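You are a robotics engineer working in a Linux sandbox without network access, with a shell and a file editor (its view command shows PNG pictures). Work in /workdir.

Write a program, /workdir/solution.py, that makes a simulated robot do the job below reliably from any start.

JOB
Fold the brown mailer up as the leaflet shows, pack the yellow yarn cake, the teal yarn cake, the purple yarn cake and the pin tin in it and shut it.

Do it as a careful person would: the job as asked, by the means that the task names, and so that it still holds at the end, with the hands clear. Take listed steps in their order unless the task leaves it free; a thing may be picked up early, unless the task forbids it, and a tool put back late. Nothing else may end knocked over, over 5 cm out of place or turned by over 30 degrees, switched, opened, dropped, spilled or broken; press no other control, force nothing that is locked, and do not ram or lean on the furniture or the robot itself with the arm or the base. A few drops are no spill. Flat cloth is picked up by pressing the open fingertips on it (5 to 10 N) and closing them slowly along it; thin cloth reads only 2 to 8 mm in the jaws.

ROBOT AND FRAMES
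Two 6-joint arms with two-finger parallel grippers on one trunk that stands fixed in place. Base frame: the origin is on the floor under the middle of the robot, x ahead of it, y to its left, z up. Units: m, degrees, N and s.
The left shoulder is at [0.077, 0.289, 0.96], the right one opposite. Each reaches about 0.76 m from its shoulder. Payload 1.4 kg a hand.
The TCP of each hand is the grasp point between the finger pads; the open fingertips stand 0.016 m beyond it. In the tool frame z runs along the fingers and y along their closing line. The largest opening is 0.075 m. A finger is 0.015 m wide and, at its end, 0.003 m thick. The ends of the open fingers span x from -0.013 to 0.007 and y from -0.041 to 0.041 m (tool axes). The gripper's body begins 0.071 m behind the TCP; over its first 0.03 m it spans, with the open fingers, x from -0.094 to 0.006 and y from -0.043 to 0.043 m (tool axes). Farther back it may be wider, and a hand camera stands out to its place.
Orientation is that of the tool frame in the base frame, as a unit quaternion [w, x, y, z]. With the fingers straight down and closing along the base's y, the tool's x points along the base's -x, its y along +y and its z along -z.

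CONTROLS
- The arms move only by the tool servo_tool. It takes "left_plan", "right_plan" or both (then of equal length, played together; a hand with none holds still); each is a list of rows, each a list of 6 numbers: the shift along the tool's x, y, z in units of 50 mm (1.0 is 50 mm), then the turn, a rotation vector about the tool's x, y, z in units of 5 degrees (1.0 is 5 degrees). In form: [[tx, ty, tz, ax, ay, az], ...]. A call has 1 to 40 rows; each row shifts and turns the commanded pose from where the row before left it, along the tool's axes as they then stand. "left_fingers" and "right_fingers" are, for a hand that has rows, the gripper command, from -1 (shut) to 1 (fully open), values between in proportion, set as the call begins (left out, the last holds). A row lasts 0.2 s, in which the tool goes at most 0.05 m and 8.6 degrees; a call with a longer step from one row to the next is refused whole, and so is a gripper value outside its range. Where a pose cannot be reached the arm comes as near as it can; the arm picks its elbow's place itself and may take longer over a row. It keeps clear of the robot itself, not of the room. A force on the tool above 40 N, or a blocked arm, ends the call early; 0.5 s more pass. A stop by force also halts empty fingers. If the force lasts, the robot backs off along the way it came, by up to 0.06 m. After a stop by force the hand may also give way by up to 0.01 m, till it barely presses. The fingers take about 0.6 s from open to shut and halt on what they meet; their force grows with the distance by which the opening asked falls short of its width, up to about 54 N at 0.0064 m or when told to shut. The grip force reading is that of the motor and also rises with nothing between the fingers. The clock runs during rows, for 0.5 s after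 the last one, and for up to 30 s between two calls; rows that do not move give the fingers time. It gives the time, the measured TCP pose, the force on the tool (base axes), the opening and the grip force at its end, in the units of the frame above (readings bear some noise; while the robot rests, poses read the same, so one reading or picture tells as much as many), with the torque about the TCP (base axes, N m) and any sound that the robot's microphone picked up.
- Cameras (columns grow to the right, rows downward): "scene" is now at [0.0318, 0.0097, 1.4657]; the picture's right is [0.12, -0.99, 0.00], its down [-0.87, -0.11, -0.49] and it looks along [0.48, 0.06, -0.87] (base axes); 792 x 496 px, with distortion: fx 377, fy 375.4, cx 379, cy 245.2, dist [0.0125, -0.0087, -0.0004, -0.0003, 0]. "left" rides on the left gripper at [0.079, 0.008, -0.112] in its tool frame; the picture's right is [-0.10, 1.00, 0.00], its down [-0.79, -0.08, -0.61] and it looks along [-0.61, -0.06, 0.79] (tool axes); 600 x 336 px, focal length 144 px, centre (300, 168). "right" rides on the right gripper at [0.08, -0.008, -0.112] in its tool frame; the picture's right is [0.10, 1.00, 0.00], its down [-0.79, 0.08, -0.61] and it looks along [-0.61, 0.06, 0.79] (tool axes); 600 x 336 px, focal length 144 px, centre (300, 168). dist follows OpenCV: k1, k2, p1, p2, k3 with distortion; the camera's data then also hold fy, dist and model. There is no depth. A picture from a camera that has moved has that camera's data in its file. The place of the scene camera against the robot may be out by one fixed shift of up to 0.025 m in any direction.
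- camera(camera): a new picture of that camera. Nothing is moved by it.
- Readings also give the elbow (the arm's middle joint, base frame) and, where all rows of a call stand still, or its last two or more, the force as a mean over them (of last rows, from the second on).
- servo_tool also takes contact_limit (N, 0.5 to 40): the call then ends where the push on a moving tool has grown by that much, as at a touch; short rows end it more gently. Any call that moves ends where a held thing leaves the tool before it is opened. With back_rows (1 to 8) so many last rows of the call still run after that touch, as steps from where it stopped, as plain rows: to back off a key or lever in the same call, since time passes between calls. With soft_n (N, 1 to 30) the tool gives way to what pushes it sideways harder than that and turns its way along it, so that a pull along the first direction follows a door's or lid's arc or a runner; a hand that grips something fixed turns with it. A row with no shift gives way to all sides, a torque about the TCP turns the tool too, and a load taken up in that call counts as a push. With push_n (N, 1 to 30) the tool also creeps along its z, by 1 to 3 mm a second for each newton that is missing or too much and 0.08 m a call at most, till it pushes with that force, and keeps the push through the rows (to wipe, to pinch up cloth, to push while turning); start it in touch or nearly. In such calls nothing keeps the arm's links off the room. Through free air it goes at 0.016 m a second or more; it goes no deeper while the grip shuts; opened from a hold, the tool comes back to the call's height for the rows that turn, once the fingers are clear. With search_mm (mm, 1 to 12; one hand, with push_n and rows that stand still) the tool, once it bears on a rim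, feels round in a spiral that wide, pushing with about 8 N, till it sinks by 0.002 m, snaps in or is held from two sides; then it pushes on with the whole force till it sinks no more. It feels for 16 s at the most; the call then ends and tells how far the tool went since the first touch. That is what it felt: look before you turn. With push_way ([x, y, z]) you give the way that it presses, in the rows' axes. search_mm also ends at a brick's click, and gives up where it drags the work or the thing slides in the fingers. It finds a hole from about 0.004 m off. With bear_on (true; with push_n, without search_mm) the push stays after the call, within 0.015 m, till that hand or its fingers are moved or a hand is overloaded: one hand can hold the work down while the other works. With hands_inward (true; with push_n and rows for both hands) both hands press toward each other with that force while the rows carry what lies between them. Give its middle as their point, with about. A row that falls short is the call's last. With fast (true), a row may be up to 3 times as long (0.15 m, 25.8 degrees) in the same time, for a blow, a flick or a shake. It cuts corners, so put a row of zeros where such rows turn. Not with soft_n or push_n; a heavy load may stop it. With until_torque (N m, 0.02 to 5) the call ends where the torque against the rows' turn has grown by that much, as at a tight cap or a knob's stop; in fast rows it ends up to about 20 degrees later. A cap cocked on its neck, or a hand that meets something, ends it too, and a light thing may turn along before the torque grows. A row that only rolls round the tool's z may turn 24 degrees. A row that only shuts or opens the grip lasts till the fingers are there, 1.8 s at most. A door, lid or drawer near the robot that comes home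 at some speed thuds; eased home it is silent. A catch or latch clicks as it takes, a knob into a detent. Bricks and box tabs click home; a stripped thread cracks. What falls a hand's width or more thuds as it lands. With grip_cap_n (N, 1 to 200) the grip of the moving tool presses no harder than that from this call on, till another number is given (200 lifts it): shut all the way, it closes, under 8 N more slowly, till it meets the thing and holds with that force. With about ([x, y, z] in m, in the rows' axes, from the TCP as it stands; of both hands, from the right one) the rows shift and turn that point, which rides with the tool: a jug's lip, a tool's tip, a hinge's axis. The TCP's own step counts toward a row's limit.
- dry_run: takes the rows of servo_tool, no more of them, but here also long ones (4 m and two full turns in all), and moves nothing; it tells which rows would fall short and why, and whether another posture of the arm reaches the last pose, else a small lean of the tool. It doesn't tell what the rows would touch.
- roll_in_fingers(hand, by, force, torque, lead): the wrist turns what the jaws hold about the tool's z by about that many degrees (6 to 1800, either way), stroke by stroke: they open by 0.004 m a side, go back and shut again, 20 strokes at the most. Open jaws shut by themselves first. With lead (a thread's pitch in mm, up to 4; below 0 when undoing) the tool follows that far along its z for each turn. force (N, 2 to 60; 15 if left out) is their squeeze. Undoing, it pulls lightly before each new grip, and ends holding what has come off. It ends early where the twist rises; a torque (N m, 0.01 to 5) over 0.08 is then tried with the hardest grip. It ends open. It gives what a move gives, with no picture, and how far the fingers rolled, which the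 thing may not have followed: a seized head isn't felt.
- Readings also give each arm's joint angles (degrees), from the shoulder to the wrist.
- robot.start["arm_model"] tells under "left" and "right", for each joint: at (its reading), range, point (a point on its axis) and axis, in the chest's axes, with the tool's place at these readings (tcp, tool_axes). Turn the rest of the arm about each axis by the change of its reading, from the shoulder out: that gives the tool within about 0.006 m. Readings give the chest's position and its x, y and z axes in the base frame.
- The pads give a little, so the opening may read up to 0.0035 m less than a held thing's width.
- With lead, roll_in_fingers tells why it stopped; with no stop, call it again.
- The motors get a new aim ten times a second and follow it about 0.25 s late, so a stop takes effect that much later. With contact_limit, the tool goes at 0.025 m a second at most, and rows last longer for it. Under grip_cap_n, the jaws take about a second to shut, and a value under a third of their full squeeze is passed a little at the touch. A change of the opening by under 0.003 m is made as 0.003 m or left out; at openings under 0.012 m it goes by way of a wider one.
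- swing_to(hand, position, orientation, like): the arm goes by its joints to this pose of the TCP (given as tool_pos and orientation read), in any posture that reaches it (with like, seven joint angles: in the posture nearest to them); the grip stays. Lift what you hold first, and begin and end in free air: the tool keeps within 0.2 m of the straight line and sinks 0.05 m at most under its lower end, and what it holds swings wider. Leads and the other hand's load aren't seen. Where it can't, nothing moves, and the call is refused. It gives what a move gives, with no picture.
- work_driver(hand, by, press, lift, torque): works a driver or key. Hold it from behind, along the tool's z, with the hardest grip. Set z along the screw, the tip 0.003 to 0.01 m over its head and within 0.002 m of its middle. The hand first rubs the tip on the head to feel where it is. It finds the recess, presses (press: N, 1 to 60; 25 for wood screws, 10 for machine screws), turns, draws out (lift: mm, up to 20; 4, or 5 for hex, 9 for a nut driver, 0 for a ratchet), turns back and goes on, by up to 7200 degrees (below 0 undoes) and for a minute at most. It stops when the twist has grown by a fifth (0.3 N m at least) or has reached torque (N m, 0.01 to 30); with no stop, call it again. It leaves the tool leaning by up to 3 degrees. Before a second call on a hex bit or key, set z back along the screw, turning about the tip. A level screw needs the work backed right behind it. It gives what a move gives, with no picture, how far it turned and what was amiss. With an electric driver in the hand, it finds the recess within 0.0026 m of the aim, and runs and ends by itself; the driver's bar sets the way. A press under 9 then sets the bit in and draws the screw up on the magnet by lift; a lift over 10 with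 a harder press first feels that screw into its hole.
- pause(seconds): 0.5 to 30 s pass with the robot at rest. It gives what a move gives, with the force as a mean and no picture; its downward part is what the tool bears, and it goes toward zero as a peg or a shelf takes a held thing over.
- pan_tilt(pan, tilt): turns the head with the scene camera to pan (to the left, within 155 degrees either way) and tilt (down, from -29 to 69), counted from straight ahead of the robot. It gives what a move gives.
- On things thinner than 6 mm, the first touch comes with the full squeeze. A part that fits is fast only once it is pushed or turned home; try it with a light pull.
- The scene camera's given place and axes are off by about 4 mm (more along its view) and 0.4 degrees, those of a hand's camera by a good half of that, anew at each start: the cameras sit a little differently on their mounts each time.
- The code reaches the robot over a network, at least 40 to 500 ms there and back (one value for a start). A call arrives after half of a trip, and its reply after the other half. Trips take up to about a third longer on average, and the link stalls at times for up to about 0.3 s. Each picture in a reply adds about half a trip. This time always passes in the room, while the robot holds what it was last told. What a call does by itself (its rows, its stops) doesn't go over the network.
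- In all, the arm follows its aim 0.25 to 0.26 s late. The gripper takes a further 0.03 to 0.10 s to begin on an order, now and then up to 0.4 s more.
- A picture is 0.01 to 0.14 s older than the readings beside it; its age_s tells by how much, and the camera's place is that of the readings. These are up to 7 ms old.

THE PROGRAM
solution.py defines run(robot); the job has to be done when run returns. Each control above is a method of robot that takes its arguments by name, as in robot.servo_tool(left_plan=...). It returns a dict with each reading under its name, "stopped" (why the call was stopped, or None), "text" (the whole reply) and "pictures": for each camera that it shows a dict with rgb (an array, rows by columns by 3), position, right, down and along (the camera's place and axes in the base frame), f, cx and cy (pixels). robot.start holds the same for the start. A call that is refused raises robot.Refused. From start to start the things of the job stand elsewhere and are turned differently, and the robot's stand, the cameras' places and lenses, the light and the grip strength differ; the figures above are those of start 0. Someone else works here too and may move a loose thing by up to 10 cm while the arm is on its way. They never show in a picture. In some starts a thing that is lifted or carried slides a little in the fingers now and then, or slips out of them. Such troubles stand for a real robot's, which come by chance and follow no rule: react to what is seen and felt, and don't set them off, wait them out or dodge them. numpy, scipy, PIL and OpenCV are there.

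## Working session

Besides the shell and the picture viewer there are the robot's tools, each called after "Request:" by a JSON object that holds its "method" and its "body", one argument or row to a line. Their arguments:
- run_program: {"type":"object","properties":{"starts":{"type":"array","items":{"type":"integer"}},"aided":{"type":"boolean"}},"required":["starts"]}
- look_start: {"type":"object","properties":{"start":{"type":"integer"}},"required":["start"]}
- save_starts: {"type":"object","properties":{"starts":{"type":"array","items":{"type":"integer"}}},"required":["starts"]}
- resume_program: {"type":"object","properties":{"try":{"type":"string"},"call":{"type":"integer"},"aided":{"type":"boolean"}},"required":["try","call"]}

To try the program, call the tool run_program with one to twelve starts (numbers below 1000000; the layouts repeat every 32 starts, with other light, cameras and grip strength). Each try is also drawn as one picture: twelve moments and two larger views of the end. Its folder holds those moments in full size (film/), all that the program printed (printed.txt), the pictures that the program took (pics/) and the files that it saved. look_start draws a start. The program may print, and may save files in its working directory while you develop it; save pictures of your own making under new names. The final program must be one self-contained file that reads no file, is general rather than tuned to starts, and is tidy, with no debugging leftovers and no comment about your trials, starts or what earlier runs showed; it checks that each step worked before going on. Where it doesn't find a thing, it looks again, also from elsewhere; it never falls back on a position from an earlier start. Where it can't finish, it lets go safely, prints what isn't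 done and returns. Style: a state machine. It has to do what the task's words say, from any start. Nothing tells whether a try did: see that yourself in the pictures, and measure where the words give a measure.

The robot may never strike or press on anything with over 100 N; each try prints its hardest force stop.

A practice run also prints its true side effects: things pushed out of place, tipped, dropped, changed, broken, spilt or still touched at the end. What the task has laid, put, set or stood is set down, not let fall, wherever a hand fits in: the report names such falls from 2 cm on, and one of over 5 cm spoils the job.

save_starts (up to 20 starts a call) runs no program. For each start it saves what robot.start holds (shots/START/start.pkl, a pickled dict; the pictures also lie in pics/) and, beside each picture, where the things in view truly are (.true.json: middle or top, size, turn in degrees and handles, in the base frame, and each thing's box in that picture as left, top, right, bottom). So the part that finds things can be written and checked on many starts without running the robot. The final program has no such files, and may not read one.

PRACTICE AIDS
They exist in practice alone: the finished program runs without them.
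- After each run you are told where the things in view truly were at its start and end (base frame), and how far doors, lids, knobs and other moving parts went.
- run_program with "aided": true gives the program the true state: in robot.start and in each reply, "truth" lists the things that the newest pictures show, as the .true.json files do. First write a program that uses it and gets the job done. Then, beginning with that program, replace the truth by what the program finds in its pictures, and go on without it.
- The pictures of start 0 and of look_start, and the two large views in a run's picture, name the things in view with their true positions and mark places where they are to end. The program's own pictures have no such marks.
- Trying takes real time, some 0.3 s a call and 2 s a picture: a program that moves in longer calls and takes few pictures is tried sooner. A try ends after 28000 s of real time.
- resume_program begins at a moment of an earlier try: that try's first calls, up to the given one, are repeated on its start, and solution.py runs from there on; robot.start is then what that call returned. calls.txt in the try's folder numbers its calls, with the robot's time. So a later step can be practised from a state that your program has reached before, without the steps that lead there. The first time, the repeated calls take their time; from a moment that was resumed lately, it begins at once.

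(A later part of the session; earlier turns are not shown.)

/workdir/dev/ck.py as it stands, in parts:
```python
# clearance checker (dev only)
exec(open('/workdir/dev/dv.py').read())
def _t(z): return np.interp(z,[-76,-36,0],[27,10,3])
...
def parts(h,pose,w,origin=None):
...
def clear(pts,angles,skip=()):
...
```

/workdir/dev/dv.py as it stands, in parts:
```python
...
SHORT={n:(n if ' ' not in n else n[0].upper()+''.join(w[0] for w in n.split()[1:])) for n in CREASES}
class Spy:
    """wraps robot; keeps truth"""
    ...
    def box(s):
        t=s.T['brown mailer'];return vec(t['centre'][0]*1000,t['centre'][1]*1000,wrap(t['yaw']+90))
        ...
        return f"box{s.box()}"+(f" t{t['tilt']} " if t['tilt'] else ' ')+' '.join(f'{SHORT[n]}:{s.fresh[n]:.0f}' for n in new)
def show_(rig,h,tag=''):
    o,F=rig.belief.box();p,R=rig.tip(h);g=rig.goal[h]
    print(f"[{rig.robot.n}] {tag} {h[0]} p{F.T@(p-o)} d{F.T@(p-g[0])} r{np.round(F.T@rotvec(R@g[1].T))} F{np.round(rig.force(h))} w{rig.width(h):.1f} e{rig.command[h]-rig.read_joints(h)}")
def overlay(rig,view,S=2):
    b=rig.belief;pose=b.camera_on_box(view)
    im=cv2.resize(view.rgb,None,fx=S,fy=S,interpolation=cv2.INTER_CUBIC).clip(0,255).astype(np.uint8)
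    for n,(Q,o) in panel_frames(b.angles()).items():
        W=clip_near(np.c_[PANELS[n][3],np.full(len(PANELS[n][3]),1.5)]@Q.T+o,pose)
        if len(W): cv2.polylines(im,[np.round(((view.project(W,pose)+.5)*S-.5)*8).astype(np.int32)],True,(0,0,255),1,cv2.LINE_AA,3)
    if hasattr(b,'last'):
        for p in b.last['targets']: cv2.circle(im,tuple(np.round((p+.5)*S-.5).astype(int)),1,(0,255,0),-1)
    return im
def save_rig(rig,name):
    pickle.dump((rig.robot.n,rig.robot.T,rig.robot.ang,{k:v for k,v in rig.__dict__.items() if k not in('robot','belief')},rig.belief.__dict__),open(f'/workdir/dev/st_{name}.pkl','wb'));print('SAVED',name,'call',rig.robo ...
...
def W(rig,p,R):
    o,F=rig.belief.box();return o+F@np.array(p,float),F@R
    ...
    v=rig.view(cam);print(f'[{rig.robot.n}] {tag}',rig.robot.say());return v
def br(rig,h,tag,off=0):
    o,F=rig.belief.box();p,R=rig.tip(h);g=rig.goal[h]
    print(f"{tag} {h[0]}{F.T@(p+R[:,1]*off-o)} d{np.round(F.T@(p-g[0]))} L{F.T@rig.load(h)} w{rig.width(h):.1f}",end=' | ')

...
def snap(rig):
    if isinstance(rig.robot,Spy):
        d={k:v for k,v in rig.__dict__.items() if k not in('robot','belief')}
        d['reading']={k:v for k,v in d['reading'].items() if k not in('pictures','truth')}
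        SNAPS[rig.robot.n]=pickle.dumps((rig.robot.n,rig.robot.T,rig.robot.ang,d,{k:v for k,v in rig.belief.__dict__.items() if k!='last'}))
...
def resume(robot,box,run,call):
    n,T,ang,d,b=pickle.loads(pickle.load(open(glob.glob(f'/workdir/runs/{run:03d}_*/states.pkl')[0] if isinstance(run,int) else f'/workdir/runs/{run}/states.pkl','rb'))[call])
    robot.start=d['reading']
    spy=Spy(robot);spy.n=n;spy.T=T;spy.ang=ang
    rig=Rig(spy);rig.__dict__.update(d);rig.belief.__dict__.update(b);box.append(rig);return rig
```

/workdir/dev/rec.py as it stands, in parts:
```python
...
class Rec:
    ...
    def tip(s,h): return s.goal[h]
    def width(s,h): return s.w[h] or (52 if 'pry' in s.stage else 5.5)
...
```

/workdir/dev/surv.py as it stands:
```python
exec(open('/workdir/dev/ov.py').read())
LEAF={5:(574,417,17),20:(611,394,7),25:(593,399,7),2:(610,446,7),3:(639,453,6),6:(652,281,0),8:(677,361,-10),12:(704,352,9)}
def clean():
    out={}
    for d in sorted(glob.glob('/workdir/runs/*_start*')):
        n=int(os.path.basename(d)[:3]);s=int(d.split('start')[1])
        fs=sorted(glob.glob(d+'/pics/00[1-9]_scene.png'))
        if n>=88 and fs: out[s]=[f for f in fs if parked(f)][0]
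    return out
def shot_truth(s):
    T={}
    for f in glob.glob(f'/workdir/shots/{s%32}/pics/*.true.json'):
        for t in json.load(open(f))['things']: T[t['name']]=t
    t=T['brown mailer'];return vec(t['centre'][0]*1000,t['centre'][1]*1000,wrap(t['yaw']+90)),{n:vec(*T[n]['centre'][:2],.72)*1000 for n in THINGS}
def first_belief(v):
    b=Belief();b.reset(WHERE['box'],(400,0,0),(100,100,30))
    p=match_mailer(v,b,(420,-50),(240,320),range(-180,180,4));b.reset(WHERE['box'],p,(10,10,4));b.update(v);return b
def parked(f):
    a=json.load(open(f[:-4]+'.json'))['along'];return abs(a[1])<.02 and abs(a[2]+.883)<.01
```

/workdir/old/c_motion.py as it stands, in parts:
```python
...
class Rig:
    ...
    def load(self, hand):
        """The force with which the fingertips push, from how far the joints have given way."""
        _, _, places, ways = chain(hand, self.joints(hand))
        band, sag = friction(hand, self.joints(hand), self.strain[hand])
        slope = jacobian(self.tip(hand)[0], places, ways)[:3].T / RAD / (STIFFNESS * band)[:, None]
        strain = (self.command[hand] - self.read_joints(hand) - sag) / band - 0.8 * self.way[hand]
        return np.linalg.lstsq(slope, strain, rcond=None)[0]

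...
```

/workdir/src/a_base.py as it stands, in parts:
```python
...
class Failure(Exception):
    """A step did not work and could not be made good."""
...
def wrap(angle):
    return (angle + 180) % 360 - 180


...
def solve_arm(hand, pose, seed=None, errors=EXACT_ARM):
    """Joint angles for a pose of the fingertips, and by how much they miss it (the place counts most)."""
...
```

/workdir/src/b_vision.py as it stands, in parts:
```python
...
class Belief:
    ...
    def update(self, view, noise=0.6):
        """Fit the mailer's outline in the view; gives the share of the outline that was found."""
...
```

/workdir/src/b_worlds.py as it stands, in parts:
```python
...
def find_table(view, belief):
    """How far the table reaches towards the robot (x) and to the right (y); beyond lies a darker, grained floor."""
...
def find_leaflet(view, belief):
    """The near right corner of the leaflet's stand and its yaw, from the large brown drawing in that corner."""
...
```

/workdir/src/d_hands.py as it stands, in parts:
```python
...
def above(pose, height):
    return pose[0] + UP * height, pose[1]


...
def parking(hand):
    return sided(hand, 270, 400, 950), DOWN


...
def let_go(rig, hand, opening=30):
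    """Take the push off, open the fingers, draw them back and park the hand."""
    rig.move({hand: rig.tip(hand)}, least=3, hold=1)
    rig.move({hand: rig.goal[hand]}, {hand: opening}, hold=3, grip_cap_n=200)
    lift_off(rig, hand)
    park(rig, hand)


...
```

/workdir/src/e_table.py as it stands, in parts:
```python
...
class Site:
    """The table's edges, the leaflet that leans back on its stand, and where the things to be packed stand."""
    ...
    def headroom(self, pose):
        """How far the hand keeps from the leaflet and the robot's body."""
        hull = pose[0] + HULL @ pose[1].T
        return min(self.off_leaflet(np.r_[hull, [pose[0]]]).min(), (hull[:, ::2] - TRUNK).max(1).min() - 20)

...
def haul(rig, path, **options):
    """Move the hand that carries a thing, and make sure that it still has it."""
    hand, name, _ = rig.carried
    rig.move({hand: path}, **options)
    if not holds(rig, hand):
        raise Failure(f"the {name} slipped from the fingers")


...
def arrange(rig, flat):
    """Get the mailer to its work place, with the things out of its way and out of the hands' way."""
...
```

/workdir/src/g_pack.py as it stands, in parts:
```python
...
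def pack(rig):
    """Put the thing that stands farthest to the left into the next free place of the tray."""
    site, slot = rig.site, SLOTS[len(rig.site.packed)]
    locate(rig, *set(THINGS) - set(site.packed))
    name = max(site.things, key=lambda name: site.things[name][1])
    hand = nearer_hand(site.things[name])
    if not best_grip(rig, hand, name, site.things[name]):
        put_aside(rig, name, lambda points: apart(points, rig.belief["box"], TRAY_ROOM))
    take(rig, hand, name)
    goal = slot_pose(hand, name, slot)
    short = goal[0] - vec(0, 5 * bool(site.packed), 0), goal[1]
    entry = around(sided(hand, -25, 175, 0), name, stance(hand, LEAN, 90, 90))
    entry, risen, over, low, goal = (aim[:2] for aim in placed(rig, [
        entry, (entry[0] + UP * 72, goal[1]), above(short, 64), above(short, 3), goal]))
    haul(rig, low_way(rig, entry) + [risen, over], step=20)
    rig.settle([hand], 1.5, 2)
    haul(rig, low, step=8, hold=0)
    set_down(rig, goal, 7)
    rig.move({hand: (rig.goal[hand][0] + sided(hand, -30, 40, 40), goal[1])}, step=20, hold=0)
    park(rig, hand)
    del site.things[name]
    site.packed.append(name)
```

```bash
cd /workdir; sed -i 's/^TRAY_ROOM = .*/TRAY_ROOM = TRAY_AREA + [(-68, 91, -315, 315), (-191, -107, -117, 0), (54, 190, -195, 195)]/' src/e_table.py
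sed -i 's/sided(hand, -25, 175, 0)/sided(hand, -25, 205, 0)/' src/g_pack.py
cat > src/i_run.py <<'E'


# ---------------------------------------------------------------- the state machine

def resurvey(rig):
    """Read the table anew, now that the head camera's place is known well."""
    look(rig)
    leaflet = find_leaflet(rig.seen, rig.belief)
    if leaflet is None:
        raise Failure("the leaflet is not to be seen")
    rig.site = Site(rig.belief["table"][0], find_table(rig.seen, rig.belief), leaflet)


FLAT, RAISED = "flat", "raised"
STATES = {  # each state's need of the mailer's place, its action and the action's arguments
    "find the blank": (None, survey),
    "gauge the left arm": (None, calibrate, "left"),
    "gauge the right arm": (None, calibrate, "right"),
    "read the table": (None, resurvey),
    "gauge the left arm closely": (FLAT, calibrate, "left"),
    "gauge the right arm closely": (None, calibrate, "right"),
    "lift the front edge": (FLAT, pry_flap, "right", "front"),
    "lift the lid's edge": (FLAT, pry_flap, "right", "right wing"),
    "lift the right edge": (FLAT, pry_flap, "right", "right inner"),
    "lift the left edge": (FLAT, pry_flap, "left", "left inner"),
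    "raise the back wall": (FLAT, raise_back),
    "raise the front wall": (RAISED, swing_front),
    "crease the front wall": (RAISED, crease_front),
    "fold the right ears in": (RAISED, fold_ears, "right"),
    "fold the left ears in": (RAISED, fold_ears, "left"),
    "raise the left wall": (RAISED, raise_side, "left", 76),
    "raise the right wall": (RAISED, raise_side, "right", 88),
    "roll the right wall over": (RAISED, roll_side, "right", True),
    "roll the left wall over": (RAISED, roll_side, "left", False),
    **{f"pack the {count} thing": (RAISED, pack) for count in ("first", "second", "third", "fourth")},
    "fold the left wing": (RAISED, fold_wing, "left"),
    "fold the right wing": (RAISED, fold_wing, "right"),
    "fold the tuck flap": (RAISED, crease_tuck, "left"),
    "shut the lid": (RAISED, shut_lid, "left"),
}
TRIES = 4


def withdraw(rig):
    """Put down what is carried, take all push off, let go and park both hands."""
    if rig.carried and holds(rig, rig.carried[0]):
        hand, _, grip = rig.carried
        rig.goal[hand] = rig.tip(hand)
        haul(rig, [above(rig.tip(hand), 15), above(grip, max(40, rig.tip(hand)[0][2] - grip[0][2]))], step=15)
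        set_down(rig, grip)
    rig.carried = None
    for hand in HANDS:
        if np.linalg.norm(rig.tip(hand)[0] - parking(hand)[0]) > 30:
            rig.goal[hand] = rig.tip(hand)
            let_go(rig, hand, min(75, rig.width(hand) + 20))


def run(robot):
    rig, todo, failures = Rig(robot), list(STATES), 0
    while todo and failures < TRIES:
        need, action, *arguments = STATES[todo[0]]
        try:
            if failures:
                withdraw(rig)
            if need:
                arrange(rig, need == FLAT)
            action(rig, *arguments)
            todo, failures = todo[1:], 0
        except (Failure, robot.Refused) as trouble:
            print(f"Could not {todo[0]}: {trouble}")
            failures += 1
    if todo:
        try:
            withdraw(rig)
        except (Failure, robot.Refused) as trouble:
            print(f"Could not take the hands away: {trouble}")
        print("Not done: " + "; ".join(todo))
    else:
        print("The mailer is folded, packed and shut.")
E
cat > /tmp/l.py <<'E'
exec(open('/workdir/dev/rec.py').read())
L=pickle.load(open('/workdir/dev/layouts.pkl','rb'))
def look(rig,*a,**k): pass
def find_thing(v,b,site,n,c=None,h=None): return rig.true[n]
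def locate(rig,*n): pass
def holds(r,h): return True
_sd=set_down
def set_down(rig,pose,spare=18):
    n=rig.carried[1];rig.true[n]=vec(*(pose[0]-pose[1][:,2]*8)[:2],720);_sd(rig,pose,spare)
Rec.view=lambda s,n:None
for s in map(int,sys.argv[1:]):
    b0,T,lf,t,f=L[s];site=Site(720,t,lf);site.things=dict(T);rig=Rec(b0);rig.site=site;rig.true=dict(T);rig.seen=None;rig.stage='a'
    try:
        arrange(rig,True);pos={n[:3]:np.round(p[:2]).astype(int).tolist() for n,p in site.things.items()}
        rig.creased=True;arrange(rig,False);n0=len(rig.log)
        for i in range(4): rig.stage='p%d'%i;pack(rig)
    except Failure as e: print(s,'FAIL',e);continue
    o=rig.belief.box()[0];W={};seed={h:None for h in HANDS}
    for k,(st,h,pose,w,ang,oth) in enumerate(rig.log):
        q,m=solve_arm(h,pose,seed[h]);seed[h]=q
        if m>3: W[st,'miss']=max(W.get((st,'miss'),0),m)
        hr=site.headroom(pose)
        if hr<0: W[st,'head']=min(W.get((st,'head'),0),hr)
        if k>=n0 and k%2:
            c=clear(parts(h,(pose[0]-o,pose[1]),min(w or 41,50),o)[0],TRAY)
            for kk,d in c.items():
                if d<4 and kk[1] not in('table','plate','floor'): W[st,kk]=min(W.get((st,kk),9),d)
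    print(s,pos,{k:round(v) for k,v in W.items()},flush=True)
E
(python3 /tmp/l.py $(seq 0 15) > /tmp/a.txt 2>&1 & python3 /tmp/l.py $(seq 16 31) > /tmp/b.txt 2>&1; wait; cat /tmp/a.txt /tmp/b.txt | cut -c1-330)
```

```text
0 {'pin': [512, 217], 'pur': [432, 370], 'tea': [530, -360], 'yel': [610, -360]} {('p1', ('fing', 'front')): 3}
1 {'pur': [545, 325], 'tea': [453, -391], 'yel': [540, -360], 'pin': [390, 350]} {('p0', ('fing', 'left inner')): 4, ('p0', ('body', 'left rim')): 3}
2 {'pin': [348, 351], 'pur': [269, 266], 'tea': [240, -270], 'yel': [420, 350]} {('p0', ('body', 'left rim')): 3}
3 {'pin': [359, 484], 'yel': [270, -220], 'tea': [400, 360], 'pur': [470, 350]} {('p0', ('body', 'left rim')): 3, ('p1', ('fing', 'front')): 4, ('p3', ('fing', 'front')): 4}
4 {'tea': [359, -402], 'pin': [540, 230], 'pur': [390, 350], 'yel': [430, -390]} {('p1', ('fing', 'front')): 2, ('p3', ('fing', 'front')): 4}
5 {'pur': [265, 350], 'tea': [270, -270], 'yel': [240, -200], 'pin': [270, 270]} {('p1', ('fing', 'front')): 2, ('p3', ('fing', 'front')): 4}
6 {'yel': [339, -413], 'tea': [552, -436], 'pin': [400, 350], 'pur': [270, 180]} {('p0', ('fing', 'left inner')): 4, ('p0', ('body', 'left rim')): 3, ('p3', ('fing', 'front')): 4}
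7 {'pin': [329, 351], 'pur': [400, 350], 'tea': [580, -360], 'yel': [540, 230]} {('p0', ('body', 'left rim')): 3}
8 {'pin': [390, 350], 'pur': [470, 350], 'tea': [530, -360], 'yel': [610, -360]} {('p0', ('body', 'left rim')): 3}
9 {'pin': [532, 352], 'pur': [379, 399], 'yel': [430, 350], 'tea': [320, 350]} {('p1', ('fing', 'front')): 2, ('p3', ('fing', 'front')): 4}
10 {'pin': [476, 401], 'pur': [400, 350], 'tea': [530, -360], 'yel': [610, -360]} {('p0', ('body', 'left rim')): 3}
11 {'yel': [396, -382], 'pur': [270, 220], 'tea': [470, -390], 'pin': [260, 290]} {('p0', ('fing', 'left inner')): 4, ('p0', ('body', 'left rim')): 3, ('p1', ('fing', 'front')): 4}
12 {'pur': [400, 350], 'yel': [530, -360], 'pin': [540, 230], 'tea': [610, -360]} {('p1', ('fing', 'front')): 3}
13 {'yel': [284, -463], 'tea': [247, -370], 'pur': [270, 180], 'pin': [260, 250]} {('p0', ('fing', 'left inner')): 4, ('p0', ('body', 'left rim')): 3, ('p3', ('fing', 'front')): 4}
14 {'pur': [283, 320], 'yel': [240, -193], 'tea': [270, -260], 'pin': [370, 350]} {('p0', ('body', 'left rim')): 3, ('p3', ('fing', 'front')): 4}
15 {'tea': [646, -208], 'pur': [430, 350], 'pin': [350, 350], 'yel': [530, -360]} {('p1', ('fing', 'front')): 2, ('p2', ('body', 'right wing')): 1}
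16 {'yel': [262, -245], 'tea': [271, -344], 'pur': [400, 350], 'pin': [320, 350]} {('p1', ('fing', 'front')): 2, ('p3', ('fing', 'front')): 4}
17 {'yel': [297, -374], 'tea': [476, -395], 'pin': [270, 260], 'pur': [430, 350]} {('p1', ('fing', 'front')): 3}
18 {'pur': [259, 227], 'yel': [253, -349], 'pin': [400, 350], 'tea': [530, -360]} {('p0', ('body', 'left rim')): 3, ('p1', ('fing', 'front')): 4, ('p3', ('fing', 'front')): 4}
19 {'yel': [570, -366], 'tea': [385, -388], 'pur': [540, 260], 'pin': [530, 330]} {('p0', ('body', 'left rim')): 3, ('p1', ('fing', 'front')): 4, ('p3', ('fing', 'front')): 4}
20 {'pin': [234, 271], 'pur': [315, 454], 'tea': [270, -250], 'yel': [400, 350]} {('p1', ('fing', 'front')): 4}
21 {'yel': [370, -434], 'tea': [577, -458], 'pur': [400, 350], 'pin': [320, 350]} {('p1', ('fing', 'front')): 2, ('p3', ('fing', 'front')): 4}
22 {'pin': [413, 346], 'tea': [331, -372], 'yel': [540, -400], 'pur': [490, 350]} {('p1', ('fing', 'front')): 2, ('p3', ('fing', 'front')): 4}
23 {'yel': [294, -390], 'pur': [400, 350], 'tea': [520, -390], 'pin': [270, 230]} {('p1', ('fing', 'front')): 2, ('p3', ('fing', 'front')): 4}
24 {'yel': [659, -209], 'pin': [540, 230], 'tea': [410, -390], 'pur': [470, 350]} {('p1', ('fing', 'front')): 3, ('p3', ('fing', 'front')): 4}
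25 {'pin': [254, 207], 'pur': [400, 350], 'tea': [260, 280], 'yel': [240, -310]} {('p1', ('fing', 'front')): 4, ('p3', ('fing', 'front')): 4}
26 {'pin': [390, 350], 'pur': [470, 350], 'yel': [560, -360], 'tea': [630, -350]} {('p0', ('body', 'left rim')): 3}
27 {'yel': [248, -403], 'tea': [417, -399], 'pin': [260, 180], 'pur': [380, 350]} {('p1', ('fing', 'front')): 2, ('p3', ('fing', 'front')): 4}
28 {'pin': [530, 256], 'yel': [530, -360], 'tea': [270, -270], 'pur': [410, 350]} {('p1', ('fing', 'front')): 3}
29 {'pur': [390, 350], 'tea': [420, -390], 'pin': [520, 230], 'yel': [330, -390]} {('p1', ('fing', 'front')): 3}
30 {'pin': [460, 396], 'pur': [381, 408], 'tea': [400, 340], 'yel': [540, 300]} {('p1', ('fing', 'front')): 2}
31 {'pin': [488, 392], 'pur': [418, 381], 'tea': [360, 340], 'yel': [360, 430]} {('p1', ('fing', 'front')): 3}
```

```bash
cd /workdir; python3 - <<'E'
s=open('src/i_run.py').read()
s=s.replace('''def run(robot):
    rig, todo, failures = Rig(robot), list(STATES), 0
    while''','''def play(rig, todo):
    """Go through the states in order; one that fails is entered again once the hands are clear."""
    failures = 0
    while''')+'''

def run(robot):
    play(Rig(robot), list(STATES))
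'''
s=s.replace("robot.Refused","rig.robot.Refused")
open('src/i_run.py','w').write(s)
s=open('dev/dv.py').read()
a=s.index('def show_');b=s.index('def overlay');s=s[:a]+s[b:]
a=s.index('def save_rig');b=s.index('def W(');s=s[:a]+s[b:]
s=s.replace("def br(rig,h,tag,off=0):","exec('class _L:\\n'+open('/workdir/dev/load.txt').read());Rig.load=_L.load\ndef br(rig,h,tag,off=0):")
s=s.replace("""d={k:v for k,v in rig.__dict__.items() if k not in('robot','belief')}
        d['reading']""","""d={k:v for k,v in rig.__dict__.items() if k not in('robot','belief','seen')};d['site']=d.get('site') and d['site'].__dict__
        d['reading']""")
s=s.replace("rig=Rig(spy);rig.__dict__.update(d);rig.belief.__dict__.update(b);box.append(rig);return rig","""rig=Rig(spy);rig.__dict__.update(d);rig.belief.__dict__.update(b);box.append(rig)
    if rig.site: site=Site.__new__(Site);site.__dict__.update(rig.site);rig.site=site
    return rig""")
s+='''
LOG=[]
def log(*a): LOG.append(' '.join(map(str,a)));open('log.txt','w').write('\\n'.join(LOG)+'\\n')
_print=print
def print(*a,**k):
    log(*a)
    if str(a[0]).startswith(('Could','Not done','The mailer','END','FAIL')) : _print(*a,**k)
_look=look
def look(rig,*g,**k):
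    out=_look(rig,*g,**k);s=rig.robot
    if isinstance(s,Spy) and s.T:
        e=rig.belief['box']-s.box();e[2]=wrap(e[2]);said=s.__dict__.setdefault('said2',{})
        new=[n for n in CREASES if n in s.fresh and (abs(s.fresh[n]-said.get(n,(0,0))[0])>1.5 or abs(out[n]-said.get(n,(0,0))[1])>2.5)]
        said.update({n:(s.fresh[n],out[n]) for n in new})
        hid=[n for n in CREASES if n not in s.fresh and abs(out[n]-said.get(n,(0,0))[1])>2.5];said.update({n:(said.get(n,(0,0))[0],out[n]) for n in hid})
        log(f"  [{s.n}] box{s.box()} e{e}",*[f'{SHORT[n]}:{s.fresh[n]:.0f}/{out[n]:.0f}' for n in new],*[f'{SHORT[n]}:?/{out[n]:.0f}' for n in hid])
    return out
def _wrap(name,f):
    def g(rig,*a):
        snap(rig);log(f'[{rig.robot.n}] t{rig.reading["time"]:.0f} >> {name}');f(rig,*a)
    return g
for _k,(_n,_f,*_a) in STATES.items(): STATES[_k]=(_n,_wrap(_k,_f),*_a)
_take=take
def take(rig,hand,name,lean=LEAN):
    g=_take(rig,hand,name,lean);s=rig.robot
    log(f'  [{s.n}] took {name} {hand} w{rig.width(hand):.1f} at',rig.site.things[name][:2],'e',(rig.site.things[name][:2]-vec(*s.T[name]['centre'][:2])*1000) if name in s.T else '');return g
_slide=slide
def slide(rig,leg):
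    log(f'  [{rig.robot.n}] slide',leg[0],leg[-1]);_slide(rig,leg)
def states(first=None,last=None):
    S=list(STATES);i=0 if first is None else [k for k,n in enumerate(S) if first in n][0];j=len(S) if last is None else [k for k,n in enumerate(S) if last in n][0]+1
    return S[i:j]
def fresh(robot,box):
    rig=Rig(Spy(robot));box.append(rig);return rig
'''
open('dev/dv.py','w').write(s)
E
cat > solution.py <<'E'
exec(open('/workdir/dev/dv.py').read())
@dev
def run(robot,box):
    play(fresh(robot,box),states())
E
python3 -c "exec(open('/workdir/solution.py').read())"
```

```text
(no output)
```

Request:
{"method": "run_program", "body": {
  "starts": [12],
  "aided": true
}}

```text
start 12: the program ran to its end; ended at 1304 s after 546 calls; force stops 0; side effects: none; picture: runs/092_start12/film.png
truly, at the start (base frame, m): brown mailer middle [0.384, -0.015, 0.721], turned -78.0 degrees; yellow yarn cake middle [0.503, -0.303, 0.734], turned 29.0 degrees; brown mailer inside top [0.388, -0.015, 0.723], turned -78.0 degrees; teal yarn cake middle [0.309, -0.266, 0.734], turned -35.0 degrees; purple yarn cake middle [0.41, 0.251, 0.734], turned -152.0 degrees; pin tin middle [0.492, 0.182, 0.73], turned 15.0 degrees; brown mailer right front ear middle [0.33, -0.147, 0.721], turned to -0.0 degrees (shut 90.0, open 0.0); brown mailer right wall top middle [0.415, -0.167, 0.721], turned to 0.0 degrees (shut 90.0, open 0.0); brown mailer right inner wall middle [0.421, -0.196, 0.721], turned to 0.0 degrees (shut 90.0, open 0.0); brown mailer right outer wall middle [0.409, -0.138, 0.721], turned to -0.0 degrees (shut 90.0, open 0.0); brown mailer right back ear middle [0.485, -0.116, 0.721], turned to 0.0 degrees (shut 90.0, open 0.0);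 brown mailer front wall middle [0.305, -0.031, 0.721], turned to 0.0 degrees (shut 90.0, open 0.0); brown mailer back wall middle [0.463, 0.001, 0.721], turned to -0.0 degrees (shut 90.0, open 0.0); brown mailer right lid wing middle [0.562, -0.087, 0.721], turned to 0.0 degrees (shut 90.0, open 0.0); brown mailer lid middle [0.54, 0.016, 0.721], turned to -0.0 degrees (shut 90.0, open 0.0); brown mailer left front ear middle [0.283, 0.085, 0.721], turned to -0.0 degrees (shut 90.0, open 0.0)
truly, at the end (base frame, m): brown mailer middle [0.405, -0.023, 0.721], turned -81.0 degrees; yellow yarn cake middle [0.623, -0.287, 0.734], turned 23.0 degrees; brown mailer inside top [0.409, -0.022, 0.723], turned -81.0 degrees; teal yarn cake middle [0.599, -0.357, 0.734], turned -50.0 degrees; purple yarn cake middle [0.405, 0.353, 0.734], turned -151.0 degrees; pin tin middle [0.543, 0.232, 0.73], turned 15.0 degrees; brown mailer left inner wall middle [0.38, 0.141, 0.774], turned to 13.3 degrees (shut 90.0, open 0.0); brown mailer left wall top middle [0.383, 0.121, 0.752], turned to 2.1 degrees (shut 90.0, open 0.0); brown mailer right lid wing middle [0.471, -0.12, 0.828], turned to 6.6 degrees (shut 90.0, open 0.0); brown mailer right wall top middle [0.419, -0.117, 0.775], turned to 90.3 degrees (shut 90.0, open 0.0); brown mailer right front ear middle [0.388, -0.122, 0.747], turned to 89.4 degrees (shut 90.0, open 0.0); brown mailer left lid wing middle [0.441, 0.09, 0.828], turned to -0.1 degrees (shut 90.0, open 0.0); brown mailer right outer wall middle [0.42, -0.12, 0.748], turned to 89.5 degrees (shut 90.0, open 0.0); brown mailer right inner wall middle [0.418, -0.113, 0.748], turned to 88.9 degrees (shut 90.0, open 0.0); brown mailer left outer wall middle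 [0.387, 0.097, 0.736], turned to 32.8 degrees (shut 90.0, open 0.0); brown mailer right back ear middle [0.449, -0.112, 0.746], turned to 89.5 degrees (shut 90.0, open 0.0)
truly, parts that move: brown mailer right front ear turns from 90 (shut) to 0 (open) degrees: -0 at the start, -31.9 to 155.2 on the way, 89.4 at the end; brown mailer right wall top turns from 90 (shut) to 0 (open) degrees: 0 at the start, -2.9 to 91.9 on the way, 90.3 at the end; brown mailer right inner wall turns from 90 (shut) to 0 (open) degrees: 0 at the start, -0.1 to 112.7 on the way, 88.9 at the end; brown mailer right outer wall turns from 90 (shut) to 0 (open) degrees: -0 at the start, -1.3 to 90.5 on the way, 89.5 at the end; brown mailer right back ear turns from 90 (shut) to 0 (open) degrees: 0 at the start, -6.7 to 143.5 on the way, 89.5 at the end; brown mailer front wall turns from 90 (shut) to 0 (open) degrees: 0 at the start, 0 to 147.7 on the way, 88.1 at the end; brown mailer back wall turns from 90 (shut) to 0 (open) degrees: -0 at the start, -0 to 137.9 on the way, 90.4 at the end; brown mailer right lid wing turns from 90 (shut) to 0 (open) degrees: 0 at the start, 0 to 39.5 on the way, 6.6 at the end
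Could not lift the front edge: the front stands at 13 degrees only
Could not crease the front wall: the front stands at 67 degrees only
Could not crease the front wall: the front stands at 67 degrees only
Could not roll the left wall over: stopped in row 2 (left hand): the arm was blocked (forearm on something outside); the commanded pose is now the measured one
Could not roll the left wall over: stopped in row 2 (left hand): the arm was blocked (forearm on something outside); the commanded pose is now the measured one
Could not roll the left wall over: stopped in row 2 (left hand): the arm was blocked (forearm on something outside); the commanded pose is now the measured one
Could not roll the left wall over: stopped in row 2 (left hand): the arm was blocked (forearm on something outside); the commanded pose is now the measured one
Not done: roll the left wall over; pack the first thing; pack the second thing; pack the third thing; pack the fourth thing; fold the left wing; fold the right wing; fold the tuck flap; shut the lid
END call 546
```

```bash
cd /workdir; cut -c1-220 runs/092_start12/log.txt
```

```text
[0] t0 >> find the blank
[5] t6 >> gauge the left arm
[18] t33 >> gauge the right arm
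[31] t60 >> read the table
  [32] box[384. -15.  12.] e[-6.1 -1.3 -0.3]
  [33] box[384. -15.  12.] e[-6.1 -1.3 -0.3]
  [38] took purple yarn cake left w40.9 at [403.2 250.2] e [-6.8 -0.8]
  [44] box[384. -15.  12.] e[-6.1 -1.3 -0.3]
  [49] took yellow yarn cake right w40.9 at [ 498.8 -303.4] e [-6.2  0.6]
  [55] box[384. -15.  12.] e[-6.1 -1.3 -0.3]
  [59] took pin tin left w40.9 at [484.4 177.8] e [-4.6 -1.2]
  [65] box[384. -15.  12.] e[-6.1 -1.3 -0.3]
  [70] took teal yarn cake right w40.9 at [ 301.5 -268.2] e [-7.5 -2.2]
  [76] box[384. -15.  12.] e[-6.1 -1.3 -0.3]
  [76] slide [377.9 -16.3  11.7] [390. -20.   0.]
  [85] box[392. -19.   5.] e[-4.3 -1.2  0.1]
  [85] slide [387.7 -20.2   5.1] [390. -20.   0.]
  [94] box[390. -19.   4.] e[-2.9 -1.9  0.4]
  [94] slide [387.1 -20.9   4.4] [390. -20.   0.]
  [103] box[385. -20.   3.] e[-0.9 -1.3  0.3]
  [103] slide [384.1 -21.3   3.3] [390. -20.   0.]
  [112] box[385. -20.   3.] e[ 0.2 -1.3  0.1]
  [112] slide [385.2 -21.3   3.1] [390. -20.   0.]
  [121] box[385. -20.   3.] e[ 0.8 -1.4 -0.1]
  [121] slide [385.8 -21.4   2.9] [390. -20.   0.]
  [130] box[388. -19.   1.] e[ 1.3 -1.3 -0.3]
[130] t259 >> gauge the left arm closely
[143] t287 >> gauge the right arm closely
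  [157] box[388. -19.   1.] e[ 1.3 -1.3 -0.3]
[157] t313 >> lift the front edge
  [170] box[385. -19.   1.] e[ 1.  -1.6 -0.6] front:?/13
Could not lift the front edge: the front stands at 13 degrees only
  [171] box[385. -19.   1.] e[ 0.9 -1.6 -0.6] Rfe:0/3
[171] t343 >> lift the front edge
  [184] box[385. -19.   1.] e[ 1.5 -1.4 -0.6] front:?/26
  [185] box[385. -19.   1.] e[ 1.5 -1.4 -0.6]
[185] t373 >> lift the lid's edge
  [198] box[385. -20.   0.] e[ 0.6 -1.4 -0.1] Rw:?/15
  [199] box[385. -20.   0.] e[ 0.5 -1.4 -0.1]
[199] t402 >> lift the right edge
  [210] box[385. -16.   0.] e[ 1.1 -1.3 -0.5] Ri:18/14
  [211] box[385. -16.   0.] e[ 1.  -1.3 -0.5]
[211] t427 >> lift the left edge
  [224] box[386. -21.   0.] e[ 0.2 -1.1 -0.2] Lr:2/-2 Li:16/17
  [225] box[386. -21.   0.] e[ 0.  -1.1 -0.2]
[225] t456 >> raise the back wall
  [241] box[385. -20.   0.] e[ 0.4 -1.6  0.1] Rw:18/17 back:?/77
  [242] box[385. -20.   0.] e[ 0.2 -1.6  0.1] lid:?/3 tuck:?/-3
[242] t519 >> raise the front wall
  [251] box[386. -19.   0.] e[ 1.1 -1.4  0.1] Lfe:0/4 Rfe:0/7 front:?/50 back:?/72
  [252] box[386. -19.   0.] e[ 0.5 -1.5  0.2]
[252] t549 >> crease the front wall
  [265] box[390. -19.   2.] e[-1.2 -1.8  0.1] Lfe:-8/5 Rfe:-8/6 Rbe:-1/3 Rw:18/20 front:?/67 back:?/69 lid:?/6 Lo:?/3
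Could not crease the front wall: the front stands at 67 degrees only
  [266] box[390. -19.   2.] e[-0.8 -1.8  0.1] Lfe:-8/-1 Ri:18/17 Rfe:-8/-0
[266] t596 >> crease the front wall
  [279] box[392. -19.   3.] e[-0.4 -1.5  0.1] Lfe:-14/-2 Rfe:-14/-1
Could not crease the front wall: the front stands at 67 degrees only
  [280] box[392. -19.   3.] e[-0.2 -1.8  0.4] Li:16/15 Lfe:-14/-6 Lw:0/-4 Rbe:-1/6
[280] t642 >> crease the front wall
  [293] box[392. -18.   3.] e[ 0.3 -2.5  0.5] Lfe:-16/-10 Rfe:-16/-6 front:?/76
  [294] box[392. -18.   3.] e[ 0.3 -2.5  0.5] Rfe:-16/-8 front:?/79
[294] t688 >> fold the right ears in
  [302] box[391. -18.   4.] e[-0.  -1.9  0.2] front:87/85 back:74/70 Lfe:-16/-13 Rfe:-16/-12
  [318] box[391. -18.   4.] e[ 0.2 -1.8  0.3] Rfe:91/92 Rbe:84/88 front:?/82
  [319] box[391. -18.   4.] e[ 0.2 -1.7  0.3]
  [319] slide [391.2 -19.7   4.3] [390. -20.   0.]
  [328] box[391. -18.   4.] e[ 0.  -1.9  0.2] Rfe:88/92
  [328] slide [391.  -19.9   4.2] [390. -20.   0.]
  [337] box[390. -19.   4.] e[ 0.5 -1.6 -0.2] Rfe:86/92
[337] t803 >> fold the left ears in
  [345] box[393. -19.   4.] e[-0.2 -1.4 -0.1] front:86/86 back:71/67
  [361] box[393. -18.   4.] e[ 0.  -2.4  0.1] front:?/81 Lfe:?/92 Lbe:?/83
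  [362] box[393. -18.   4.] e[ 0.1 -2.3  0.1]
  [362] slide [393.1 -20.3   4.1] [390. -20.   0.]
  [371] box[393. -18.   4.] e[-0.1 -2.3 -0.1] front:?/84
[371] t897 >> raise the left wall
  [378] box[392. -18.   4.] e[ 0.5 -2.5  0.3] front:87/87 Lfe:85/92
  [391] box[393. -19.   4.] e[-0.1 -1.6  0.1] Lo:46/47 Lr:5/-4 Li:18/23 front:?/81
  [392] box[393. -19.   4.] e[-0.2 -1.6  0.1] Lw:0/-1
  [392] slide [392.8 -20.6   4.1] [390. -20.   0.]
  [401] box[ 443. -154.   11.] e[-0.7 -1.4 -0.5] front:74/84 Lo:?/35 Lr:?/-8 Li:?/19
  [407] took yellow yarn cake right w40.9 at [ 538.7 -374.3] e [ 0.7 -1.3]
  [413] box[ 435. -157.    7.] e[-0.2 -2.4 -0. ] front:74/87 back:75/70 Ri:15/16 Lw:?/2
  [413] slide [ 434.8 -159.4    7. ] [390. -20.   0.]
  [422] box[399. -46.   5.] e[-0.7 -0.1 -0.3] front:76/89 Lo:32/34 Lr:2/-9 Li:13/20
  [422] slide [398.3 -46.1   4.7] [390. -20.   0.]
  [431] box[396. -29.   3.] e[-0.3 -0.4  0. ] Lfe:72/92 back:?/67
[431] t1036 >> raise the right wall
  [439] box[396. -30.   3.] e[-0.4  0.4  0. ] front:88/87 back:71/67 Lfe:87/92 Lbe:84/83
  [452] box[394. -31.   3.] e[ 0.2 -0.6 -0.1] Ro:50/50 Rr:3/-1 Ri:20/24 Rfe:90/92 front:?/81
  [453] box[394. -31.   3.] e[ 0.  -0.6 -0.1]
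[453] t1090 >> roll the right wall over
  [461] box[396. -30.   4.] e[-0.5 -0.3 -0.1] back:83/80 Lbe:89/90
   ![474] None ['heard: click, click']
  [481] box[388. -31.   5.] e[-0.3 -0.1 -0.2] Lo:32/37 Ro:90/99 Rr:90/90 Ri:89/90 Rfe:90/97 Rbe:90/96 Rw:7/14 back:?/87
  [482] box[388. -31.   5.] e[-0.4 -0.2 -0.2] Rw:7/11
  [482] slide [387.6 -31.2   4.8] [390. -20.   0.]
   ![484] None ['the right forearm leant on something, up to 14 N']
   ![485] None ['the right forearm leant on something, up to 13 N']
   ![486] None ['the right forearm leant on something, up to 13 N']
   ![487] None ['the right forearm leant on something, up to 13 N']
   ![488] None ['the right forearm leant on something, up to 13 N']
   ![489] None ['the right forearm leant on something, up to 13 N']
  [491] box[395. -26.   6.] e[ 0.5 -0.5  0.1] Lr:2/-12 lid:?/3
  [491] slide [395.5 -26.5   6.1] [390. -20.   0.]
   ![493] None ['the right forearm leant on something, up to 13 N']
   ![494] stopped in row 2 (left hand): the arm was blocked (forearm on something outside); the commanded pose is now the measured one ['the left forearm leant on something, up to 14 N', 'stopped in row 2 (left hand): th
Could not roll the left wall over: stopped in row 2 (left hand): the arm was blocked (forearm on something outside); the commanded pose is now the measured one
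  [505] box[401. -25.   7.] e[ 0.3 -0.5  0. ] Lw:-0/-1 Rfe:89/100 Rbe:90/99 Rw:7/8
  [505] slide [401.3 -25.5   7. ] [390. -20.   0.]
   ![507] None ['the right forearm leant on something, up to 13 N']
   ![508] stopped in row 2 (left hand): the arm was blocked (forearm on something outside); the commanded pose is now the measured one ['the left forearm leant on something, up to 17 N', 'hardest press of base, trunk or 
Could not roll the left wall over: stopped in row 2 (left hand): the arm was blocked (forearm on something outside); the commanded pose is now the measured one
   ![509] None ['the left forearm leant on something, up to 5 N', 'hardest press of base, trunk or arm so far: 32 N']
   ![510] None ['hardest press of base, trunk or arm so far: 32 N']
   ![511] None ['hardest press of base, trunk or arm so far: 32 N']
   ![512] None ['hardest press of base, trunk or arm so far: 32 N']
   ![513] None ['hardest press of base, trunk or arm so far: 32 N']
   ![514] None ['hardest press of base, trunk or arm so far: 32 N']
   ![515] None ['hardest press of base, trunk or arm so far: 32 N']
   ![516] None ['hardest press of base, trunk or arm so far: 32 N']
   ![517] None ['hardest press of base, trunk or arm so far: 32 N']
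   ![518] None ['hardest press of base, trunk or arm so far: 32 N']
  [519] box[404. -24.   8.] e[ 0.  -1.  -0.1]
  [519] slide [404.  -25.    7.9] [390. -20.   0.]
   ![520] None ['hardest press of base, trunk or arm so far: 32 N']
   ![521] None ['the left forearm leant on something, up to 12 N', 'hardest press of base, trunk or arm so far: 32 N']
   ![522] stopped in row 2 (left hand): the arm was blocked (forearm on something outside); the commanded pose is now the measured one ['the left forearm leant on something, up to 17 N', 'hardest press of base, trunk or 
Could not roll the left wall over: stopped in row 2 (left hand): the arm was blocked (forearm on something outside); the commanded pose is now the measured one
   ![523] None ['the left forearm leant on something, up to 5 N', 'hardest press of base, trunk or arm so far: 32 N']
   ![524] None ['hardest press of base, trunk or arm so far: 32 N']
   ![525] None ['hardest press of base, trunk or arm so far: 32 N']
   ![526] None ['hardest press of base, trunk or arm so far: 32 N']
   ![527] None ['hardest press of base, trunk or arm so far: 32 N']
   ![528] None ['hardest press of base, trunk or arm so far: 32 N']
   ![529] None ['hardest press of base, trunk or arm so far: 32 N']
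   ![530] None ['hardest press of base, trunk or arm so far: 32 N']
   ![531] None ['hardest press of base, trunk or arm so far: 32 N']
   ![532] None ['hardest press of base, trunk or arm so far: 32 N']
  [533] box[405. -24.   9.] e[-0.1 -0.3 -0.7] Rr:90/85 Lbe:?/87
  [533] slide [404.9 -24.3   8.3] [390. -20.   0.]
   ![534] None ['hardest press of base, trunk or arm so far: 32 N']
   ![535] None ['the right forearm leant on something, up to 11 N', 'hardest press of base, trunk or arm so far: 32 N']
   ![536] stopped in row 2 (left hand): the arm was blocked (forearm on something outside); the commanded pose is now the measured one ['the left forearm leant on something, up to 18 N', 'hardest press of base, trunk or 
Could not roll the left wall over: stopped in row 2 (left hand): the arm was blocked (forearm on something outside); the commanded pose is now the measured one
   ![537] None ['the left forearm leant on something, up to 4 N', 'hardest press of base, trunk or arm so far: 32 N']
   ![538] None ['hardest press of base, trunk or arm so far: 32 N']
   ![539] None ['hardest press of base, trunk or arm so far: 32 N']
   ![540] None ['the right forearm leant on something, up to 4 N', 'hardest press of base, trunk or arm so far: 32 N']
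   ![541] None ['hardest press of base, trunk or arm so far: 32 N']
   ![542] None ['hardest press of base, trunk or arm so far: 32 N']
   ![543] None ['hardest press of base, trunk or arm so far: 32 N']
   ![544] None ['hardest press of base, trunk or arm so far: 32 N']
   ![545] None ['hardest press of base, trunk or arm so far: 32 N']
   ![546] None ['hardest press of base, trunk or arm so far: 32 N']
Not done: roll the left wall over; pack the first thing; pack the second thing; pack the third thing; pack the fourth thing; fold the left wing; fold the right wing; fold the tuck flap; shut the lid
END call 546
```

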